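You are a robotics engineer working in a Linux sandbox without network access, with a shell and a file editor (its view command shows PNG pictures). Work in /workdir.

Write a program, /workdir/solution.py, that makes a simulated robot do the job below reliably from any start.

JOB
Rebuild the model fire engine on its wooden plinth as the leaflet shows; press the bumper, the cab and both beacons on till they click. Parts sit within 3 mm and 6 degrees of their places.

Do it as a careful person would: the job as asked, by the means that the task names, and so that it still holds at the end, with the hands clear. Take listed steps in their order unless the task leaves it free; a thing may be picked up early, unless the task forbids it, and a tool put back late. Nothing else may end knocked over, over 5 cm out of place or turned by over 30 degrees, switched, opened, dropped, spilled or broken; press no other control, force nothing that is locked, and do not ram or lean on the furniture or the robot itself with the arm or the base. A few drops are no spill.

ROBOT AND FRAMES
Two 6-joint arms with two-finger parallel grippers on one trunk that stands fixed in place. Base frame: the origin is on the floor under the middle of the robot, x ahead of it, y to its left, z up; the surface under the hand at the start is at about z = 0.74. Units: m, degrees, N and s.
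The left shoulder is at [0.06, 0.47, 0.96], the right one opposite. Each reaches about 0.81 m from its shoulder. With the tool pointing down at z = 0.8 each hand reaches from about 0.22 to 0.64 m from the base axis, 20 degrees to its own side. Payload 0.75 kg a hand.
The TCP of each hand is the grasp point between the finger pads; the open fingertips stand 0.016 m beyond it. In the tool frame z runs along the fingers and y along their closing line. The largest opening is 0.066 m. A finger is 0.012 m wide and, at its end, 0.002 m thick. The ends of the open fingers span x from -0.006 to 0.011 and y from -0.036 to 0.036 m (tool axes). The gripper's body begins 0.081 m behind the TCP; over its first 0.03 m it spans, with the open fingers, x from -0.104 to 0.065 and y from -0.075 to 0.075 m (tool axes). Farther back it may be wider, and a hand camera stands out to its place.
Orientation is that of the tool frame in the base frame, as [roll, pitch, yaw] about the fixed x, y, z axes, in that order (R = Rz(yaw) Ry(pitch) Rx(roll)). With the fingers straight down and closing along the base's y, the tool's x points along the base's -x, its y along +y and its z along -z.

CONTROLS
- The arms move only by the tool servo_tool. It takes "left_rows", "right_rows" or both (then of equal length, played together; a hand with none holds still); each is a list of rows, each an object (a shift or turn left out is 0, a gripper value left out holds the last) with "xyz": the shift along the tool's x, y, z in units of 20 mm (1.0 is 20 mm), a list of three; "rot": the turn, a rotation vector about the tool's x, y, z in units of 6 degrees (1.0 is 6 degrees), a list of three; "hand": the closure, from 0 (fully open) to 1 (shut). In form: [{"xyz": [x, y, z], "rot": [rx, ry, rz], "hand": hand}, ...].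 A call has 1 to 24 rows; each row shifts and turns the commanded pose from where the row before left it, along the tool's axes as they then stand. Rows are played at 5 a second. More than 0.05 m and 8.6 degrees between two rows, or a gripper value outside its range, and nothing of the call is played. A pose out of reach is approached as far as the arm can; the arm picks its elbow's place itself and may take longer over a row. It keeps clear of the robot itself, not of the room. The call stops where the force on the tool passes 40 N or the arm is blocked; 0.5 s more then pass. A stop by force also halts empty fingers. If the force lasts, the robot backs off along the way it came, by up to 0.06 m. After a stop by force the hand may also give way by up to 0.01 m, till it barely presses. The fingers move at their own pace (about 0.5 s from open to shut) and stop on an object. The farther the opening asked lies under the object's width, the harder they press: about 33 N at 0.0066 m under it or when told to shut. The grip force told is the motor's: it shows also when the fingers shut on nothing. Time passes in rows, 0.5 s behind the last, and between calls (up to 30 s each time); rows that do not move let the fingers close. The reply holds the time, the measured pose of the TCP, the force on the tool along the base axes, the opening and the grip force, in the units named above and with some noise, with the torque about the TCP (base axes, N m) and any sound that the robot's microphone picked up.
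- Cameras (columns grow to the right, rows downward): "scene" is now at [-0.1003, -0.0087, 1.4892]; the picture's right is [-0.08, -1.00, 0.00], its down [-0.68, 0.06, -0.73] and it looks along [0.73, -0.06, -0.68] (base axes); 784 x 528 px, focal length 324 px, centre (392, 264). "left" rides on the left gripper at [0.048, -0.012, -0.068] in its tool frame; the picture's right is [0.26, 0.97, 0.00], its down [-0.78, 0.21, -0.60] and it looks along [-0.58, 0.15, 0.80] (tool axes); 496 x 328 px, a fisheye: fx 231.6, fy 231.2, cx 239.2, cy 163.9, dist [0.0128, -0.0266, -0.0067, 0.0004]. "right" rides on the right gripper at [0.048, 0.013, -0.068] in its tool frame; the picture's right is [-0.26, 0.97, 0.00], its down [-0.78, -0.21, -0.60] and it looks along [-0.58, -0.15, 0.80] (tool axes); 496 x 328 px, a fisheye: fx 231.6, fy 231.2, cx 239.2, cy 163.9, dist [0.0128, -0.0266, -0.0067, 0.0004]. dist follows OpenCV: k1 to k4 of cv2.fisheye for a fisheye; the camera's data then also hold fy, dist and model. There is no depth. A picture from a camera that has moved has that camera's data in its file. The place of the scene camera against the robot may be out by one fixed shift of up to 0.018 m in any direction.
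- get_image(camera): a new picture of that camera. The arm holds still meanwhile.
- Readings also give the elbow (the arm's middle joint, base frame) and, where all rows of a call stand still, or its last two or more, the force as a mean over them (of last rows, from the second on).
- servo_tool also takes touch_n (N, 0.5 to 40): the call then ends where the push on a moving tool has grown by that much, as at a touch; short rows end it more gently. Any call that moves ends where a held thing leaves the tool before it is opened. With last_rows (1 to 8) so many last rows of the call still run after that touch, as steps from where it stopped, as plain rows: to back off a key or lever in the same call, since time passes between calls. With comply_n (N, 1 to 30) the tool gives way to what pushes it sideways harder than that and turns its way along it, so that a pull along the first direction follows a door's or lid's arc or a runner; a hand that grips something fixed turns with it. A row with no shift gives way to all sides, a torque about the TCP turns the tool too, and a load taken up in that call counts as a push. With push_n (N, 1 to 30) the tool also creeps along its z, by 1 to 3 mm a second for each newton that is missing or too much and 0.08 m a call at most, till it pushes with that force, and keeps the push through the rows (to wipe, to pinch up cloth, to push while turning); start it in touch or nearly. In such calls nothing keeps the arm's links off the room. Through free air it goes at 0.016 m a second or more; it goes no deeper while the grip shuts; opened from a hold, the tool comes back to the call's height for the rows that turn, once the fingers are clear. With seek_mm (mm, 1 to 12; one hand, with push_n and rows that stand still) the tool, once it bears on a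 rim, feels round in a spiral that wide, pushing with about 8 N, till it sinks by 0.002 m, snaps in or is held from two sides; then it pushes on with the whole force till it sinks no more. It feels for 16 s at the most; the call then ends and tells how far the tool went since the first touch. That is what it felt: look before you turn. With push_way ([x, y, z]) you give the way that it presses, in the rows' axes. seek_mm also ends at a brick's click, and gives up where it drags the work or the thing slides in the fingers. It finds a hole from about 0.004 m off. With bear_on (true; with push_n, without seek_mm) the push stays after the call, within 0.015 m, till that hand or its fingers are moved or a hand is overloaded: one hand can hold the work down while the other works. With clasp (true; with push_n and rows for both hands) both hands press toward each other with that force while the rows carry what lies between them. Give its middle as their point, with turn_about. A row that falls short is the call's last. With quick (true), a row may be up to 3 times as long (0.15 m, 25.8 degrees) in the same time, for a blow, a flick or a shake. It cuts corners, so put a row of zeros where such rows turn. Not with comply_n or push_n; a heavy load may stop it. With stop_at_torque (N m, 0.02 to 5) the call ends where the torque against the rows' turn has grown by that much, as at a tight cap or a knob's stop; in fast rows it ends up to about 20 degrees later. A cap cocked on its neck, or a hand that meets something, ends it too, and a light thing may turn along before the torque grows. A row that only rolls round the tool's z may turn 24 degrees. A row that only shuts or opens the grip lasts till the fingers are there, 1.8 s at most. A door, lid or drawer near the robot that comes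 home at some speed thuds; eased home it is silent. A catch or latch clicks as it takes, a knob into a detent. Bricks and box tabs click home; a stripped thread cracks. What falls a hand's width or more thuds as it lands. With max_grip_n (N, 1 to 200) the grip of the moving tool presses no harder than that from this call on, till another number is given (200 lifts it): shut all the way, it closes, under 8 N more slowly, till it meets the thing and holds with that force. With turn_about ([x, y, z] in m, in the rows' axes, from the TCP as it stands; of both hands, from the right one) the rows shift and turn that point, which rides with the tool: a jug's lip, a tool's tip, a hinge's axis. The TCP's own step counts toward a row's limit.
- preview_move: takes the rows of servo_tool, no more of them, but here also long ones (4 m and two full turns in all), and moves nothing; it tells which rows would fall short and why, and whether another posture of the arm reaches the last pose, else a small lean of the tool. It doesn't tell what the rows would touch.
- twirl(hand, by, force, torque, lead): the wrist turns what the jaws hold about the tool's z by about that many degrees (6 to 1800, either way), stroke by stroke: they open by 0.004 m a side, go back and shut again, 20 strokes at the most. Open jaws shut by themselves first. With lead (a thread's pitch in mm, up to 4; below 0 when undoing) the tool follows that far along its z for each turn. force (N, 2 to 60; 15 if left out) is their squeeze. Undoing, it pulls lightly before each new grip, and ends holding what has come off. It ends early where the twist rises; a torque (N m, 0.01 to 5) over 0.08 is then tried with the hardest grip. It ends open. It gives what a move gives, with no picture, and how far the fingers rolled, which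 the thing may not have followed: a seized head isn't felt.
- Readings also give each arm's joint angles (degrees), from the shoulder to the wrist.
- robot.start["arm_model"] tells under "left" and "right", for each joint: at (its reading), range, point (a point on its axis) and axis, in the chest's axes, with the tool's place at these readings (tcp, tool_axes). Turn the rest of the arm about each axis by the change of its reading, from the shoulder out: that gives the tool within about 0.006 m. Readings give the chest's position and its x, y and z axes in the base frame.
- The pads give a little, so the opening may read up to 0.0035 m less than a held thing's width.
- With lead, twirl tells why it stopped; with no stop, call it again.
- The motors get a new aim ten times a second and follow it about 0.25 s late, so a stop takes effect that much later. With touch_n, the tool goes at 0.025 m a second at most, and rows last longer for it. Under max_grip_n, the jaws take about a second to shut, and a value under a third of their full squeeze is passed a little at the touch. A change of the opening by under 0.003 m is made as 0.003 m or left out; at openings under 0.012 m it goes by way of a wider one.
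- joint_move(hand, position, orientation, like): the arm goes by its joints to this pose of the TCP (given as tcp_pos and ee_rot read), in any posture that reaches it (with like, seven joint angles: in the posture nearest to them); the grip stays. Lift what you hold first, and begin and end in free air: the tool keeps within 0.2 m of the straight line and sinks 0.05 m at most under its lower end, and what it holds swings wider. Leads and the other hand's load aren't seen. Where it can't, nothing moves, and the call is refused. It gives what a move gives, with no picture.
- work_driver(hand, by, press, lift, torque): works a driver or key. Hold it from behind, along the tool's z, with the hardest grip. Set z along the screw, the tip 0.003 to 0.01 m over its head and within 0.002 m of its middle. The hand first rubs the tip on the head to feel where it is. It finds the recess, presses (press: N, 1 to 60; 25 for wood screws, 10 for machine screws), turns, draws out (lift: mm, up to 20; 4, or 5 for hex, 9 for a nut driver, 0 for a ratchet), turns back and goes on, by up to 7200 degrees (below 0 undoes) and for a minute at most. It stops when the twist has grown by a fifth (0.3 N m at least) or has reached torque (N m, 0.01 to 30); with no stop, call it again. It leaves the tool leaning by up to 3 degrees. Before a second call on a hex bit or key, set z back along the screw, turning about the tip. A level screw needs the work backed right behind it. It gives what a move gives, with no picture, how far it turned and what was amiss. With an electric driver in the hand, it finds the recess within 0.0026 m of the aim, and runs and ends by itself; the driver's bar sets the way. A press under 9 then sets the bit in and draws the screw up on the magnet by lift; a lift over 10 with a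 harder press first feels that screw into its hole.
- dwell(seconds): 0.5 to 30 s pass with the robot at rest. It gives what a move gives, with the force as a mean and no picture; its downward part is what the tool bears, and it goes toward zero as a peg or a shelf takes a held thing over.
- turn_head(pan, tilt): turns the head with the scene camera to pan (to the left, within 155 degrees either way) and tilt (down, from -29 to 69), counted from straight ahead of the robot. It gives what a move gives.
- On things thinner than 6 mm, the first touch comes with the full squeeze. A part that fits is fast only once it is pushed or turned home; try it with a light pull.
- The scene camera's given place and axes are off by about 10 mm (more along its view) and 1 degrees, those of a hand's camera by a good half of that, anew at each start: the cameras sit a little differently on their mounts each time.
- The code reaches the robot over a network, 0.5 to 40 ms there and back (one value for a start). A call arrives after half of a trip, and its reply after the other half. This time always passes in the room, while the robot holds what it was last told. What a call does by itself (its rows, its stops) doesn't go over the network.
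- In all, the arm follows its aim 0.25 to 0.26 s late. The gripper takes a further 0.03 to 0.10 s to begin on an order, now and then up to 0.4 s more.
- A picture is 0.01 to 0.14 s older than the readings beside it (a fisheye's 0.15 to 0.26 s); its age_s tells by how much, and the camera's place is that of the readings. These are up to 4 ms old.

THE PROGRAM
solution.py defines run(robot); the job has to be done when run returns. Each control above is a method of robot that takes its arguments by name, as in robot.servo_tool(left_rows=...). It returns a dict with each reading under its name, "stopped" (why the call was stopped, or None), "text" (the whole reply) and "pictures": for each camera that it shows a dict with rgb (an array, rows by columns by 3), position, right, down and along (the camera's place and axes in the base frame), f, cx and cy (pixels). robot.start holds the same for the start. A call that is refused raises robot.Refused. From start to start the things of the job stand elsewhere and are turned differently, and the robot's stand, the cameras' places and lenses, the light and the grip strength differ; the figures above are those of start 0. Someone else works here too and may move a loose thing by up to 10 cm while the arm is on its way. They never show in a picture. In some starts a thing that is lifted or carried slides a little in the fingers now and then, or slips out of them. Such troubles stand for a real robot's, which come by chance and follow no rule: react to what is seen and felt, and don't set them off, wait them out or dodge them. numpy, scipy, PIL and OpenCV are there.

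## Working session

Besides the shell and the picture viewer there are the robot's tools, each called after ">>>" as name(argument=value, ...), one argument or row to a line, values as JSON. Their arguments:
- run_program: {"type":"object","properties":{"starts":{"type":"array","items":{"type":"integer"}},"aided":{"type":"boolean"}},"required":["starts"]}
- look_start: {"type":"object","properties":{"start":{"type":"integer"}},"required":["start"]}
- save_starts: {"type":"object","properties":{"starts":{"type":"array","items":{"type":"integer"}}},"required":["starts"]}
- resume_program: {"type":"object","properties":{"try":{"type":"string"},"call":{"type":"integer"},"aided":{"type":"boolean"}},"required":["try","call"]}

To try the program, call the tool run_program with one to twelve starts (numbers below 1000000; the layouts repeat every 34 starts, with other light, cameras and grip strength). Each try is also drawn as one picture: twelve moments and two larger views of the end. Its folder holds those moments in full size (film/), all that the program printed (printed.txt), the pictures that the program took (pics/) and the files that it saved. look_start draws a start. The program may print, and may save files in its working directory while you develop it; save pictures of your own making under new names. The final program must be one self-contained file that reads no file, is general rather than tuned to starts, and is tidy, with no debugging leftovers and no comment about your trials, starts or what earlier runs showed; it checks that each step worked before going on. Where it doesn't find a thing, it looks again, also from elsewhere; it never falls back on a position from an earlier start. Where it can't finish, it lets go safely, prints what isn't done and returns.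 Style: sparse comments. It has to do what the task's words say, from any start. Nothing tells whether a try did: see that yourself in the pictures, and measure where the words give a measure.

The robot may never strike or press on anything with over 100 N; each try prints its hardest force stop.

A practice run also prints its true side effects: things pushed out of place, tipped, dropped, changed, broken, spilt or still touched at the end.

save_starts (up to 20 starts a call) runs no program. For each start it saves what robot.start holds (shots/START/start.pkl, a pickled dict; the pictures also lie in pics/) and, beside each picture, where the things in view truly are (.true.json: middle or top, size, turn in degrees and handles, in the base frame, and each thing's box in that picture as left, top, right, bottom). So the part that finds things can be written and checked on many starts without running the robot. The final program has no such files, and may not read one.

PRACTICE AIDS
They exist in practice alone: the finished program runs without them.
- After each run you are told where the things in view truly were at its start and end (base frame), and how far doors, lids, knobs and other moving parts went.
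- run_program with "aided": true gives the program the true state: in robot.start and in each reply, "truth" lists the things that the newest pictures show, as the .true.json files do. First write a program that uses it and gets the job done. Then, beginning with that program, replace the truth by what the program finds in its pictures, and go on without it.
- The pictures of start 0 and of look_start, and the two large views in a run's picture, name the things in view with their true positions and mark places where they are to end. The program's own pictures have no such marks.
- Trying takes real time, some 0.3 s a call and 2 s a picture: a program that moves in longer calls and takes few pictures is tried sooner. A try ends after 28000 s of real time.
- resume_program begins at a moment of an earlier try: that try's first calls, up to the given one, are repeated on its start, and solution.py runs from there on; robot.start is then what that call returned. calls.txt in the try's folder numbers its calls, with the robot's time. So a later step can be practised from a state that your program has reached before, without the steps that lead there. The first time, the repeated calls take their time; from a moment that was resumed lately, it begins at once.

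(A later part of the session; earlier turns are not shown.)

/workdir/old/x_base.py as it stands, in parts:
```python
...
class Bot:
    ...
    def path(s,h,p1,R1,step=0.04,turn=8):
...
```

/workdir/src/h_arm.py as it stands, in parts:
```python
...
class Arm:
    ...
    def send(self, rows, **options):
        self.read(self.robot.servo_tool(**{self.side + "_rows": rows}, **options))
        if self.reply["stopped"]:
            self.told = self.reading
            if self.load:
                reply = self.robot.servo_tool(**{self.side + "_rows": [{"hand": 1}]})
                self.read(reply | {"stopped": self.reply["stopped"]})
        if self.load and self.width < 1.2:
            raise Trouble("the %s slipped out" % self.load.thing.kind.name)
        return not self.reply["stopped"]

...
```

View /workdir/v/a.png

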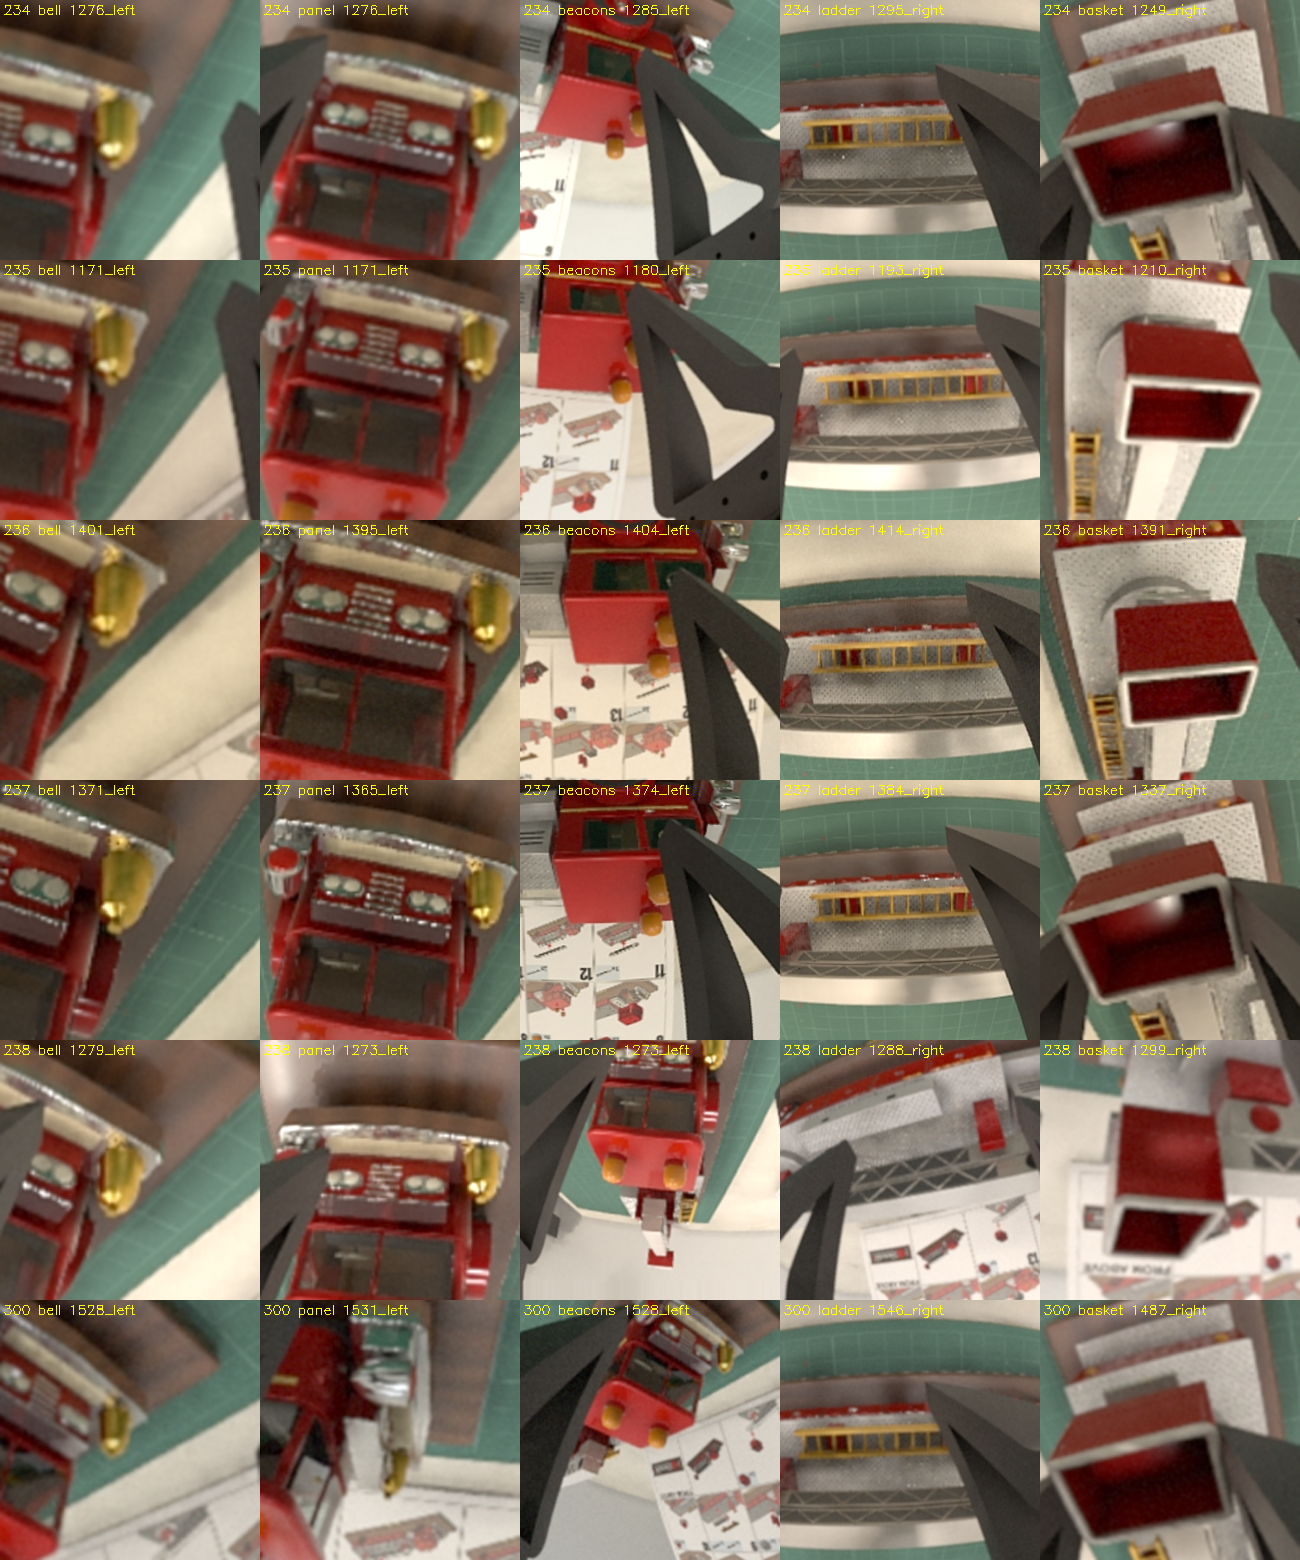

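>>> run_program(
  starts=[307,315,329,331,310,311],
)

```text
start 307: the program ran to its end; ended at 1178 s after 571 calls; force stops 0; side effects: none; picture: runs/052_start307/film.png
truly, at the start (base frame, m): fire engine chassis middle [0.59, -0.062, 0.784], turned -90.0 degrees; headlight panel middle [0.737, 0.249, 0.749], turned -99.0 degrees; brass bell middle [0.585, 0.207, 0.756], turned 18.0 degrees; cab interior middle [0.632, 0.35, 0.765], turned 143.0 degrees; engine cover middle [0.502, 0.246, 0.761], turned 149.0 degrees; tool locker middle [0.674, -0.366, 0.755], turned 16.0 degrees; yellow ladder middle [0.586, -0.421, 0.755], turned 71.0 degrees; boom cradle middle [0.437, -0.353, 0.767], turned -115.0 degrees; boom turret middle [0.441, -0.266, 0.764], turned 26.0 degrees; main boom middle [0.488, 0.074, 0.758], turned -103.0 degrees; basket boom middle [0.378, -0.16, 0.754], turned 89.0 degrees; rescue basket middle [0.468, -0.488, 0.76], turned -122.0 degrees; front bumper middle [0.654, 0.27, 0.756], turned -51.0 degrees; fire engine cab middle [0.425, 0.351, 0.778], turned 26.0 degrees; amber beacon middle [0.375, 0.233, 0.755], turned -53.0 degrees; amber beacon middle [0.398, 0.184, 0.755], turned -127.0 degrees
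truly, at the end (base frame, m): fire engine chassis middle [0.59, -0.062, 0.784], turned -90.0 degrees; headlight panel middle [0.59, 0.096, 0.8], turned -90.0 degrees; brass bell middle [0.695, 0.092, 0.746], turned 143.0 degrees; siren middle [0.561, 0.101, 0.8], turned -88.0 degrees; cab interior middle [0.632, 0.35, 0.765], turned 143.0 degrees; engine cover middle [0.502, 0.246, 0.761], turned 149.0 degrees; tool locker middle [0.674, -0.366, 0.755], turned 16.0 degrees; yellow ladder middle [0.586, -0.421, 0.755], turned 71.0 degrees; boom cradle middle [0.437, -0.353, 0.767], turned -115.0 degrees; boom turret middle [0.441, -0.266, 0.764], turned 26.0 degrees; main boom middle [0.488, 0.074, 0.758], turned -103.0 degrees; basket boom middle [0.378, -0.16, 0.754], turned 89.0 degrees; rescue basket middle [0.468, -0.488, 0.76], turned -122.0 degrees; front bumper middle [0.59, 0.102, 0.788], turned -90.0 degrees; fire engine cab middle [0.425, 0.351, 0.778], turned 26.0 degrees
Stopped: the bell won't go on. Not done: bell, interior, cab, left beacon, right beacon, engine cover, cradle, ladder, locker, turret, main boom, basket boom, basket.

start 315: the program ran to its end; ended at 1717 s after 1425 calls; force stops 0; side effects: none; picture: runs/052_start315/film.png
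truly, at the start (base frame, m): fire engine chassis middle [0.561, -0.047, 0.784], turned -90.0 degrees; headlight panel middle [0.539, 0.178, 0.757], turned -87.0 degrees; brass bell middle [0.652, 0.12, 0.756], turned 69.0 degrees; siren middle [0.671, 0.209, 0.75], turned -100.0 degrees; cab interior middle [0.365, 0.265, 0.765], turned -55.0 degrees; engine cover middle [0.35, 0.18, 0.761], turned 40.0 degrees; tool locker middle [0.636, -0.394, 0.755], turned 14.0 degrees; yellow ladder middle [0.671, -0.318, 0.752], turned -42.0 degrees; boom cradle middle [0.476, -0.311, 0.767], turned 105.0 degrees; boom turret middle [0.499, -0.476, 0.764], turned -43.0 degrees; main boom middle [0.451, -0.052, 0.758], turned -88.0 degrees; basket boom middle [0.369, -0.111, 0.754], turned -105.0 degrees; rescue basket middle [0.395, -0.449, 0.76], turned 135.0 degrees; front bumper middle [0.611, 0.25, 0.756], turned -169.0 degrees; fire engine cab middle [0.473, 0.386, 0.778], turned -145.0 degrees; amber beacon middle [0.571, 0.367, 0.755], turned -106.0 degrees
truly, at the end (base frame, m): fire engine chassis middle [0.561, -0.047, 0.784], turned -90.0 degrees; headlight panel middle [0.561, 0.11, 0.8], turned -91.0 degrees; siren middle [0.531, 0.116, 0.8], turned -91.0 degrees; cab interior middle [0.561, 0.075, 0.801], turned -90.0 degrees; engine cover middle [0.562, 0.01, 0.809], turned -89.0 degrees; tool locker middle [0.533, -0.087, 0.819], turned 90.0 degrees; yellow ladder middle [0.589, -0.087, 0.819], turned 90.0 degrees; boom cradle middle [0.562, -0.021, 0.831], turned -90.0 degrees; boom turret middle [0.561, -0.177, 0.828], turned -90.0 degrees; main boom middle [0.562, -0.092, 0.848], turned -90.0 degrees; basket boom middle [0.562, -0.109, 0.858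], turned -90.0 degrees; rescue basket middle [0.562, -0.209, 0.868], turned 90.0 degrees; front bumper middle [0.561, 0.117, 0.788], turned -90.0 degrees; fire engine cab middle [0.561, 0.065, 0.814], turned -90.0 degrees; amber beacon middle [0.577, 0.075, 0.845], turned -128.0 degrees; amber beacon middle [0.545, 0.075, 0.845], turned 145.0 degrees

start 329: the program ran to its end; ended at 1869 s after 1561 calls; force stops 0; side effects: none; picture: runs/052_start329/film.png
truly, at the start (base frame, m): fire engine chassis middle [0.501, -0.094, 0.784], turned -91.0 degrees; headlight panel middle [0.566, 0.277, 0.757], turned 87.0 degrees; brass bell middle [0.591, 0.026, 0.756], turned 138.0 degrees; siren middle [0.589, 0.199, 0.758], turned -91.0 degrees; cab interior middle [0.373, 0.355, 0.763], turned -177.0 degrees; engine cover middle [0.407, 0.096, 0.761], turned 131.0 degrees; tool locker middle [0.566, -0.394, 0.755], turned 133.0 degrees; yellow ladder middle [0.546, -0.485, 0.755], turned -8.0 degrees; boom cradle middle [0.449, -0.487, 0.767], turned 73.0 degrees; boom turret middle [0.335, -0.409, 0.764], turned -91.0 degrees; main boom middle [0.389, -0.136, 0.758], turned 76.0 degrees; basket boom middle [0.321, -0.107, 0.754], turned -90.0 degrees; rescue basket middle [0.316, -0.474, 0.76], turned 52.0 degrees; front bumper middle [0.691, 0.203, 0.748], turned -153.0 degrees; fire engine cab middle [0.437, 0.234, 0.778], turned -153.0 degrees; amber beacon middle [0.334, 0.193, 0.755], turned -82.0 degrees
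truly, at the end (base frame, m): fire engine chassis middle [0.498, -0.09, 0.784], turned -90.0 degrees; headlight panel middle [0.498, 0.067, 0.8], turned -90.0 degrees; brass bell middle [0.528, 0.073, 0.799], turned -137.0 degrees; siren middle [0.468, 0.073, 0.8], turned -90.0 degrees; cab interior middle [0.498, 0.031, 0.801], turned -90.0 degrees; engine cover middle [0.498, -0.033, 0.809], turned 90.0 degrees; tool locker middle [0.47, -0.13, 0.819], turned -90.0 degrees; yellow ladder middle [0.526, -0.13, 0.819], turned -90.0 degrees; boom cradle middle [0.498, -0.064, 0.831], turned -90.0 degrees; boom turret middle [0.498, -0.22, 0.828], turned -90.0 degrees; main boom middle [0.499, -0.136, 0.848], turned -90.0 degrees; basket boom middle [0.499, -0.153, 0.858], turned -90.0 degrees; rescue basket middle [0.499, -0.252, 0.868], turned 90.0 degrees; front bumper middle [0.498, 0.074, 0.788], turned -90.0 degrees; fire engine cab middle [0.498, 0.022, 0.814], turned -90.0 degrees; amber beacon middle [0.514, 0.032, 0.845], turned 39.0 degrees

start 331: the program ran to its end; ended at 8057 s after 3692 calls; force stops 12, the hardest at 41 N; side effects: none; picture: runs/052_start331/film.png
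truly, at the start (base frame, m): fire engine chassis middle [0.504, -0.144, 0.784], turned -91.0 degrees; headlight panel middle [0.597, 0.2, 0.757], turned 133.0 degrees; brass bell middle [0.478, 0.171, 0.756], turned -22.0 degrees; siren middle [0.477, 0.075, 0.758], turned 154.0 degrees; cab interior middle [0.311, 0.139, 0.765], turned -46.0 degrees; engine cover middle [0.356, 0.065, 0.761], turned 34.0 degrees; tool locker middle [0.581, -0.483, 0.755], turned -22.0 degrees; yellow ladder middle [0.549, -0.395, 0.755], turned 14.0 degrees; boom cradle middle [0.392, -0.013, 0.767], turned 174.0 degrees; boom turret middle [0.439, -0.545, 0.764], turned -31.0 degrees; main boom middle [0.394, -0.147, 0.758], turned -89.0 degrees; basket boom middle [0.338, -0.143, 0.754], turned -100.0 degrees; rescue basket middle [0.33, -0.319, 0.76], turned 141.0 degrees; front bumper middle [0.596, 0.114, 0.756], turned -140.0 degrees; fire engine cab middle [0.503, 0.265, 0.778], turned 175.0 degrees; amber beacon middle [0.362, 0.285, 0.755], turned -67.0 degrees
truly, at the end (base frame, m): fire engine chassis middle [0.495, -0.126, 0.784], turned -83.0 degrees; headlight panel middle [0.547, 0.016, 0.752], turned -170.0 degrees; siren middle [0.366, 0.217, 0.755], turned 25.0 degrees; cab interior middle [0.312, 0.14, 0.765], turned -46.0 degrees; engine cover middle [0.358, 0.066, 0.761], turned 34.0 degrees; tool locker middle [0.582, -0.483, 0.755], turned -22.0 degrees; yellow ladder middle [0.55, -0.395, 0.755], turned 14.0 degrees; boom cradle middle [0.393, -0.013, 0.767], turned 175.0 degrees; boom turret middle [0.44, -0.545, 0.764], turned -31.0 degrees; main boom middle [0.396, -0.147, 0.758], turned -89.0 degrees; basket boom middle [0.339, -0.143, 0.754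], turned -99.0 degrees; rescue basket middle [0.331, -0.319, 0.76], turned 141.0 degrees; front bumper middle [0.476, 0.037, 0.788], turned -83.0 degrees; fire engine cab middle [0.505, 0.265, 0.778], turned 175.0 degrees; amber beacon middle [0.363, 0.286, 0.755], turned -68.0 degrees; amber beacon middle [0.433, 0.073, 0.755], turned -143.0 degrees
Stopped: the bell is nowhere to be seen. Not done: bell, interior, cab, left beacon, right beacon, engine cover, cradle, ladder, locker, turret, main boom, basket boom, basket.

start 310: the program ran to its end; ended at 1975 s after 1538 calls; force stops 0; side effects: none; picture: runs/052_start310/film.png
truly, at the start (base frame, m): fire engine chassis middle [0.509, -0.1, 0.784], turned -91.0 degrees; headlight panel middle [0.482, 0.272, 0.757], turned 104.0 degrees; siren middle [0.624, 0.221, 0.746], turned 74.0 degrees; cab interior middle [0.431, 0.193, 0.765], turned -49.0 degrees; engine cover middle [0.407, 0.067, 0.761], turned 101.0 degrees; tool locker middle [0.728, -0.368, 0.747], turned -86.0 degrees; yellow ladder middle [0.644, -0.331, 0.747], turned 26.0 degrees; boom cradle middle [0.314, -0.303, 0.767], turned 128.0 degrees; boom turret middle [0.336, -0.228, 0.764], turned -178.0 degrees; main boom middle [0.397, -0.387, 0.758], turned -2.0 degrees; basket boom middle [0.325, -0.072, 0.754], turned -90.0 degrees; rescue basket middle [0.488, -0.462, 0.76], turned 91.0 degrees; front bumper middle [0.591, -0.11, 0.756], turned 178.0 degrees; fire engine cab middle [0.372, 0.34, 0.778], turned 138.0 degrees; amber beacon middle [0.378, 0.209, 0.755], turned 122.0 degrees; amber beacon middle [0.282, 0.139, 0.755], turned -59.0 degrees
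truly, at the end (base frame, m): fire engine chassis middle [0.509, -0.1, 0.784], turned -91.0 degrees; headlight panel middle [0.511, 0.057, 0.8], turned -90.0 degrees; brass bell middle [0.541, 0.062, 0.799], turned -132.0 degrees; siren middle [0.481, 0.063, 0.8], turned -91.0 degrees; cab interior middle [0.51, 0.021, 0.801], turned -91.0 degrees; engine cover middle [0.51, -0.044, 0.809], turned 90.0 degrees; tool locker middle [0.48, -0.14, 0.819], turned -91.0 degrees; yellow ladder middle [0.537, -0.141, 0.819], turned 90.0 degrees; boom cradle middle [0.509, -0.074, 0.831], turned 89.0 degrees; boom turret middle [0.508, -0.23, 0.828], turned 179.0 degrees; main boom middle [0.509, -0.146, 0.848], turned -91.0 degrees; basket boom middle [0.509, -0.163, 0.858], turned -90.0 degrees; rescue basket middle [0.508, -0.263, 0.868], turned -91.0 degrees; front bumper middle [0.511, 0.063, 0.788], turned -91.0 degrees; fire engine cab middle [0.511, 0.012, 0.814], turned -91.0 degrees; amber beacon middle [0.527, 0.021, 0.845], turned -77.0 degrees

start 311: the program ran to its end; ended at 2319 s after 1893 calls; force stops 0; side effects: none; picture: runs/052_start311/film.png
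truly, at the start (base frame, m): fire engine chassis middle [0.52, -0.043, 0.784], turned 92.0 degrees; headlight panel middle [0.511, 0.192, 0.757], turned -2.0 degrees; brass bell middle [0.585, 0.3, 0.756], turned -54.0 degrees; siren middle [0.545, 0.283, 0.758], turned 94.0 degrees; cab interior middle [0.441, 0.206, 0.765], turned 111.0 degrees; engine cover middle [0.325, 0.22, 0.761], turned -55.0 degrees; tool locker middle [0.536, -0.435, 0.755], turned 65.0 degrees; yellow ladder middle [0.526, -0.297, 0.755], turned -43.0 degrees; boom cradle middle [0.361, 0.088, 0.767], turned 92.0 degrees; boom turret middle [0.424, -0.468, 0.764], turned -18.0 degrees; main boom middle [0.403, -0.118, 0.758], turned 106.0 degrees; basket boom middle [0.302, -0.21, 0.754], turned 94.0 degrees; rescue basket middle [0.31, -0.415, 0.76], turned -11.0 degrees; front bumper middle [0.715, 0.232, 0.748], turned 161.0 degrees; fire engine cab middle [0.412, 0.294, 0.778], turned -97.0 degrees; amber beacon middle [0.411, 0.119, 0.755], turned -85.0 degrees
truly, at the end (base frame, m): fire engine chassis middle [0.52, -0.043, 0.784], turned 92.0 degrees; headlight panel middle [0.525, -0.2, 0.8], turned 92.0 degrees; brass bell middle [0.495, -0.207, 0.799], turned -101.0 degrees; cab interior middle [0.524, -0.164, 0.801], turned 92.0 degrees; engine cover middle [0.522, -0.1, 0.809], turned -89.0 degrees; tool locker middle [0.547, -0.002, 0.819], turned 92.0 degrees; yellow ladder middle [0.491, -0.004, 0.819], turned -88.0 degrees; boom cradle middle [0.521, -0.069, 0.831], turned 92.0 degrees; boom turret middle [0.517, 0.087, 0.828], turned 2.0 degrees; main boom middle [0.52, 0.001, 0.848], turned 92.0 degrees; basket boom middle [0.519, 0.018, 0.858], turned 92.0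 degrees; rescue basket middle [0.516, 0.118, 0.868], turned 92.0 degrees; front bumper middle [0.525, -0.207, 0.788], turned 92.0 degrees; fire engine cab middle [0.524, -0.155, 0.814], turned 92.0 degrees; amber beacon middle [0.508, -0.165, 0.845], turned -123.0 degrees; amber beacon middle [0.54, -0.164, 0.845], turned -138.0 degrees
```

```bash
cd /workdir && for r in 307 331; do ls runs/052_start$r/pics/*.png | wc -l; done; cat > /tmp/m2.py <<'E'
from dev import *
run=sys.argv[1]; a,b=int(sys.argv[2]),int(sys.argv[3]); cols=6
fs=sorted((f for f in glob.glob('runs/%s/pics/*.png'%run) if 'scene' not in f and '/000_' not in f),key=lambda f:int(os.path.basename(f).split('_')[0]))
ims=[]
for i,f in list(enumerate(fs))[a:b]:
    im=cv2.imread(f); im=(255*np.clip(im/255*1.15,0,1)**.7).astype(np.uint8)[20:290,90:390]; im=np.ascontiguousarray(im)
    cv2.putText(im,'%d %s'%(i,os.path.basename(f)[:-4]),(3,14),0,.5,(0,255,255),1); ims.append(im)
while len(ims)%cols: ims.append(ims[0]*0)
cv2.imwrite(sys.argv[4],np.vstack([np.hstack(ims[i:i+cols]) for i in range(0,len(ims),cols)]))
E
./py /tmp/m2.py 052_start307 36 72 v/a.png; ./py /tmp/m2.py 052_start331 36 72 v/b.png
```

```text
105
728
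```

View /workdir/v/a.png

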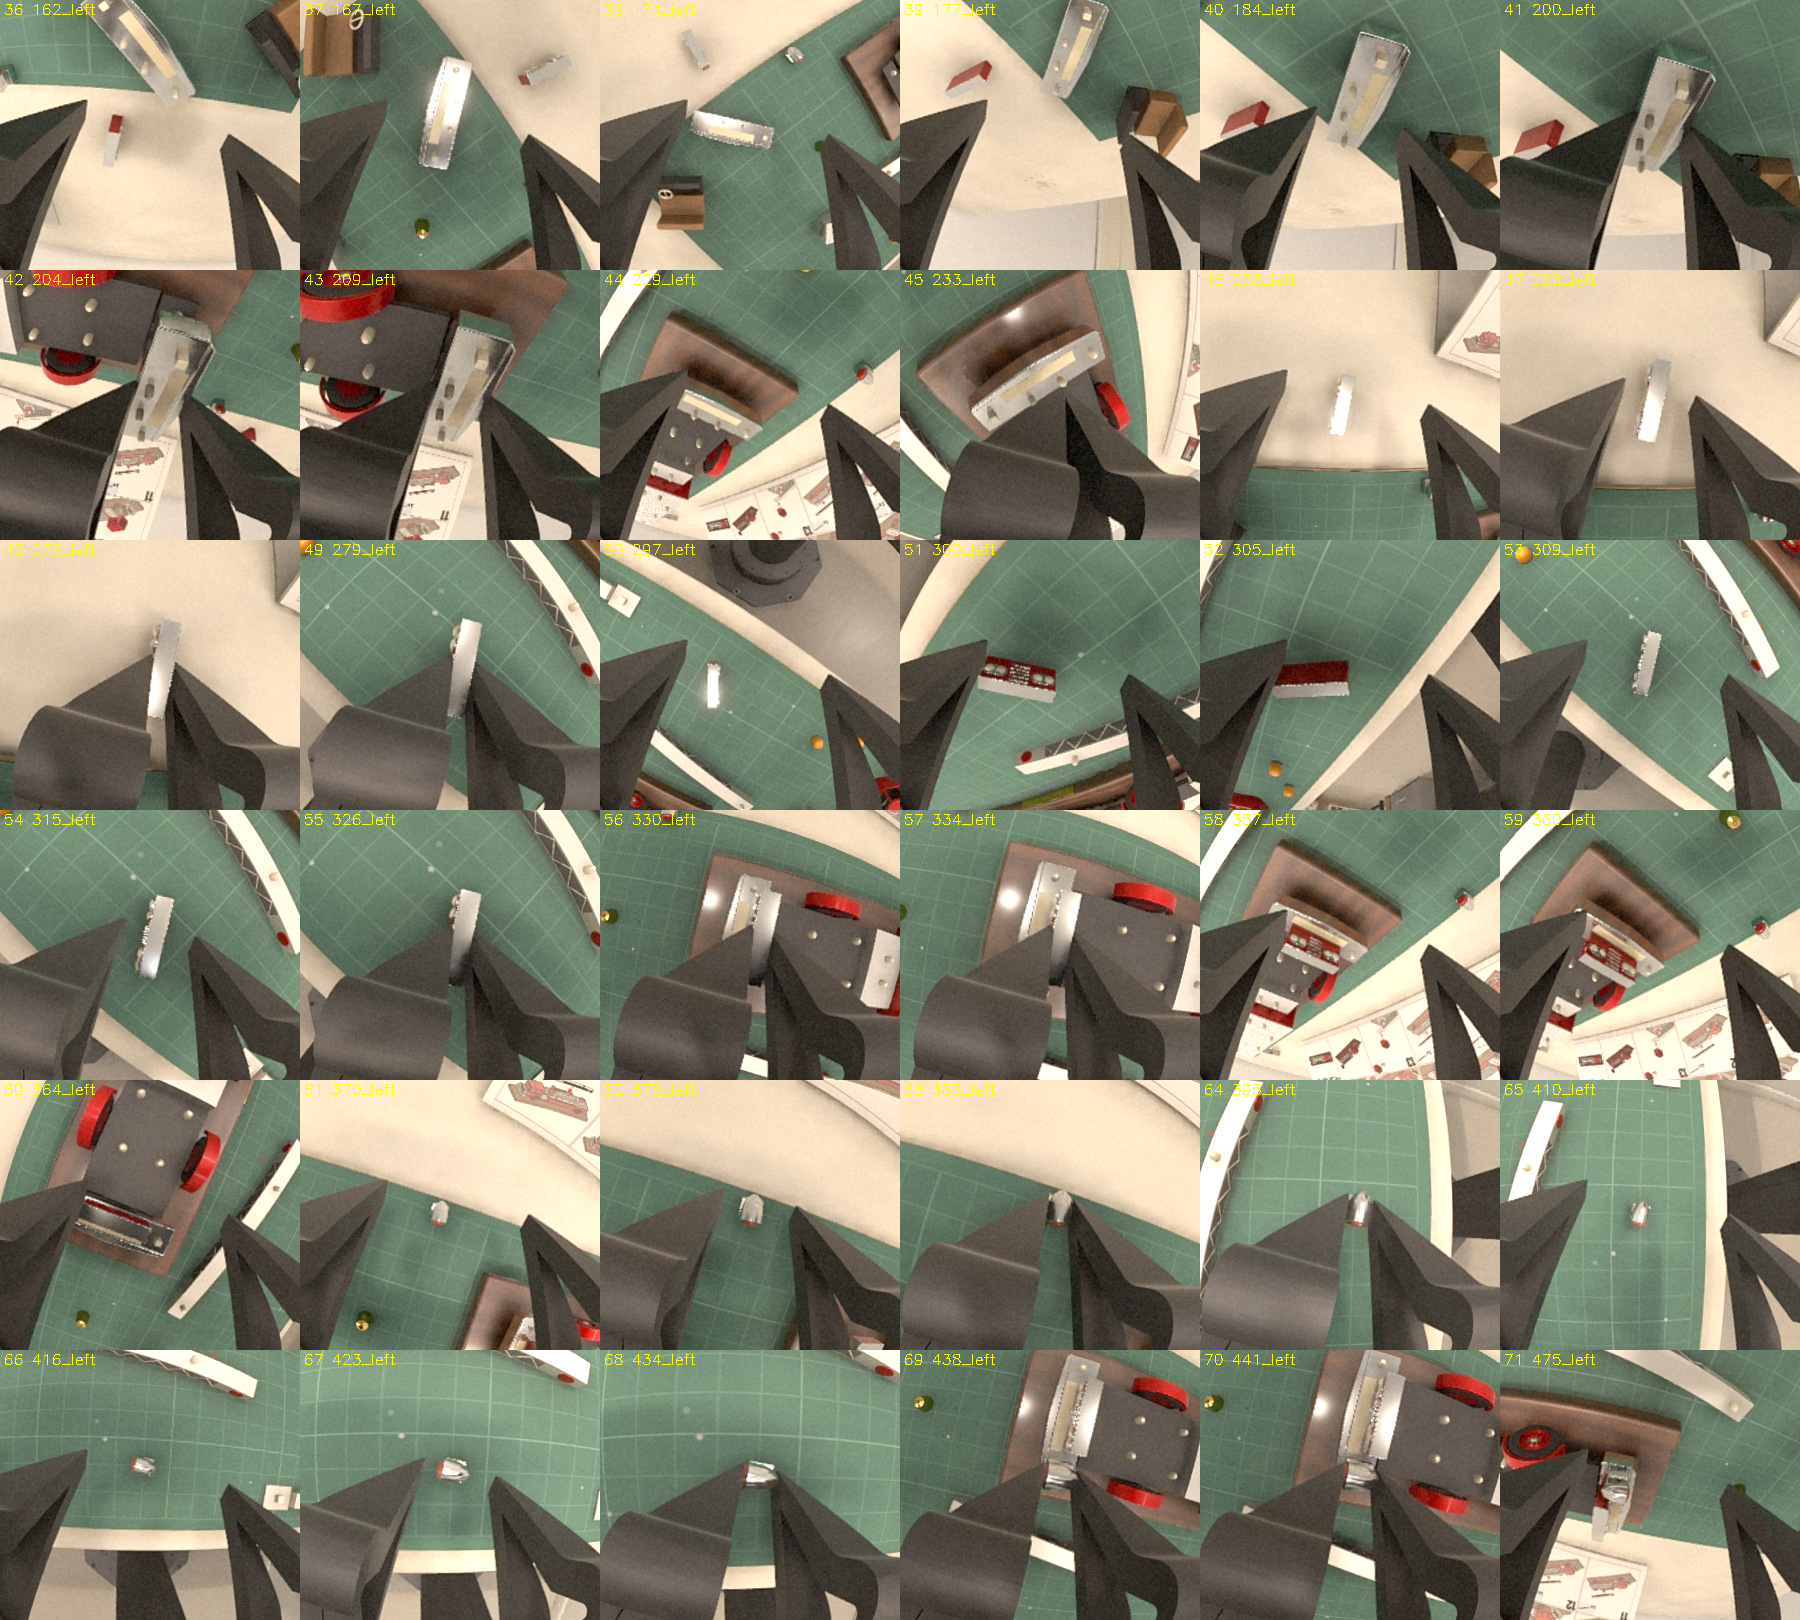

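View /workdir/v/b.png

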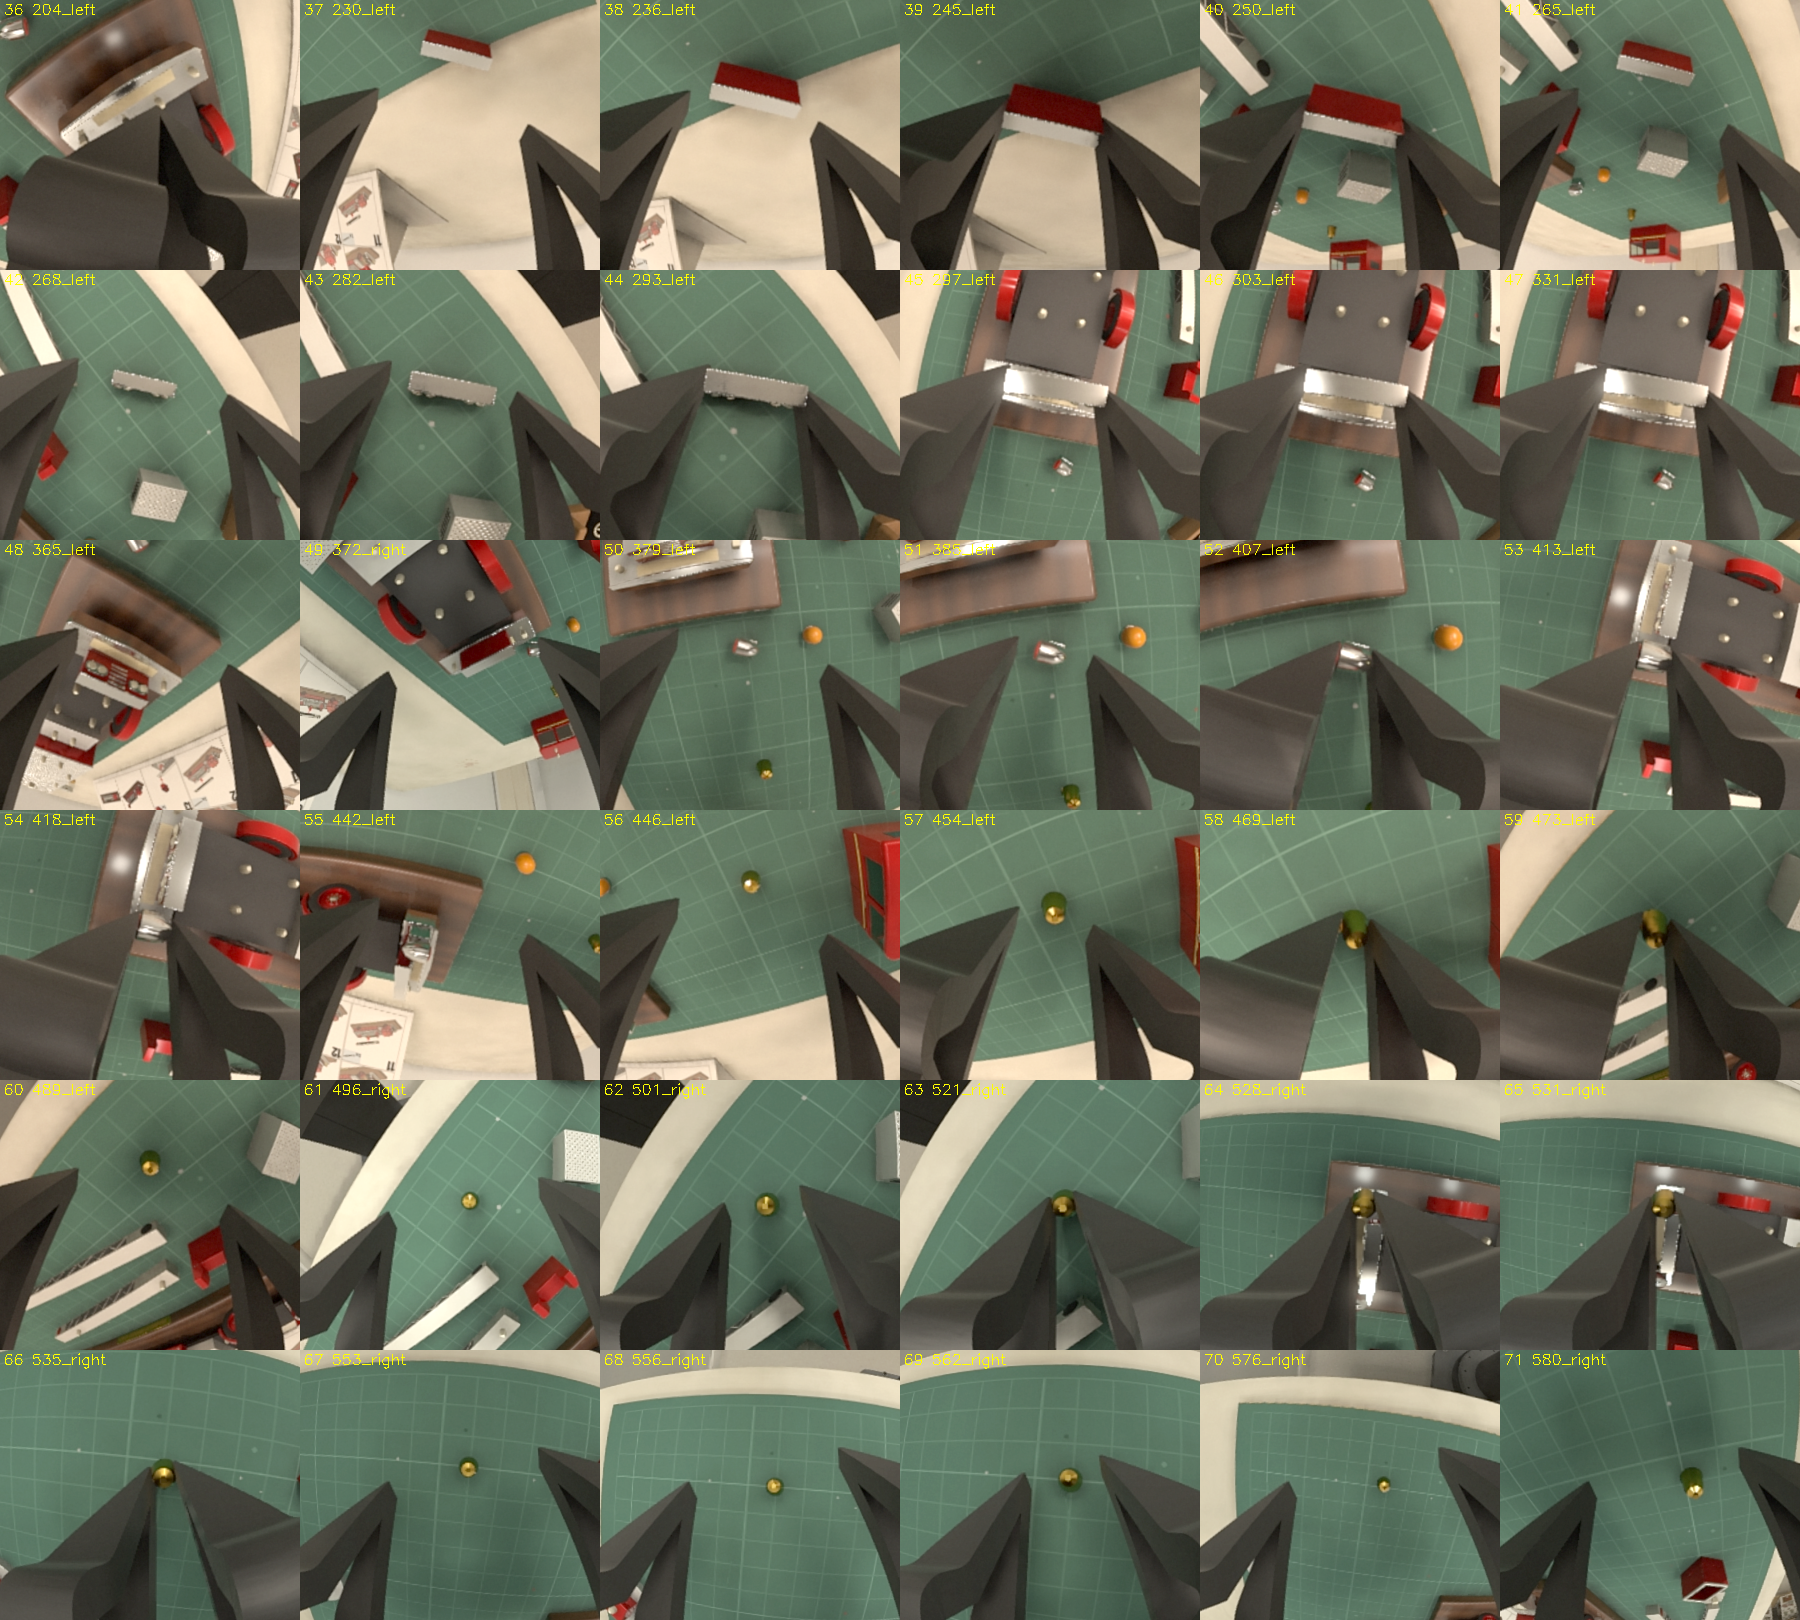

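```bash
cd /workdir && ./py /tmp/m2.py 052_start307 72 96 v/a.png; ./py /tmp/m2.py 052_start331 72 108 v/b.png; sed -n 470,545p runs/052_start307/calls.txt | tr '\n' ';' | sed 's/servo_tool/S/g'
```

```text
470 726.5 s S;471 727.8 s S;472 734.2 s S;473 736.4 s S;474 737.4 s dwell;475 737.4 s get_image;476 756.3 s S;477 757.5 s S;478 758.5 s dwell;479 758.5 s get_image;480 775.5 s S;481 776.7 s S;482 777.5 s joint_move;483 778.5 s dwell;484 778.5 s get_image;485 793.7 s S;486 794.9 s S;487 795.9 s dwell;488 795.9 s get_image;489 810.7 s S;490 811.9 s S;491 812.9 s dwell;492 812.9 s get_image;493 831.5 s S;494 832.7 s S;495 833.8 s dwell;496 833.8 s get_image;497 850.6 s S;498 851.8 s S;499 852.9 s dwell;500 852.9 s get_image;501 870.5 s S;502 871.8 s S;503 872.8 s dwell;504 872.8 s get_image;505 888.5 s S;506 889.7 s S;507 890.7 s dwell;508 890.8 s get_image;509 906.0 s S;510 907.2 s S;511 908.3 s dwell;512 908.3 s get_image;513 921.3 s S;514 922.4 s S;515 923.5 s dwell;516 923.5 s get_image;517 937.8 s S;518 939.0 s S;519 940.0 s dwell;520 940.1 s get_image;521 954.9 s S;522 956.1 s S;523 957.1 s dwell;524 957.1 s get_image;525 972.7 s S;526 973.9 s S;527 974.9 s dwell;528 974.9 s get_image;529 991.9 s S;530 993.1 s S;531 994.1 s dwell;532 994.2 s get_image;533 1011.3 s S;534 1012.5 s S;535 1013.6 s dwell;536 1013.6 s get_image;537 1029.8 s S;538 1031.0 s S;539 1032.1 s dwell;540 1032.1 s get_image;541 1048.4 s S;542 1050.9 s S;543 1051.9 s dwell;544 1052.0 s get_image;545 1068.0 s S;
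```

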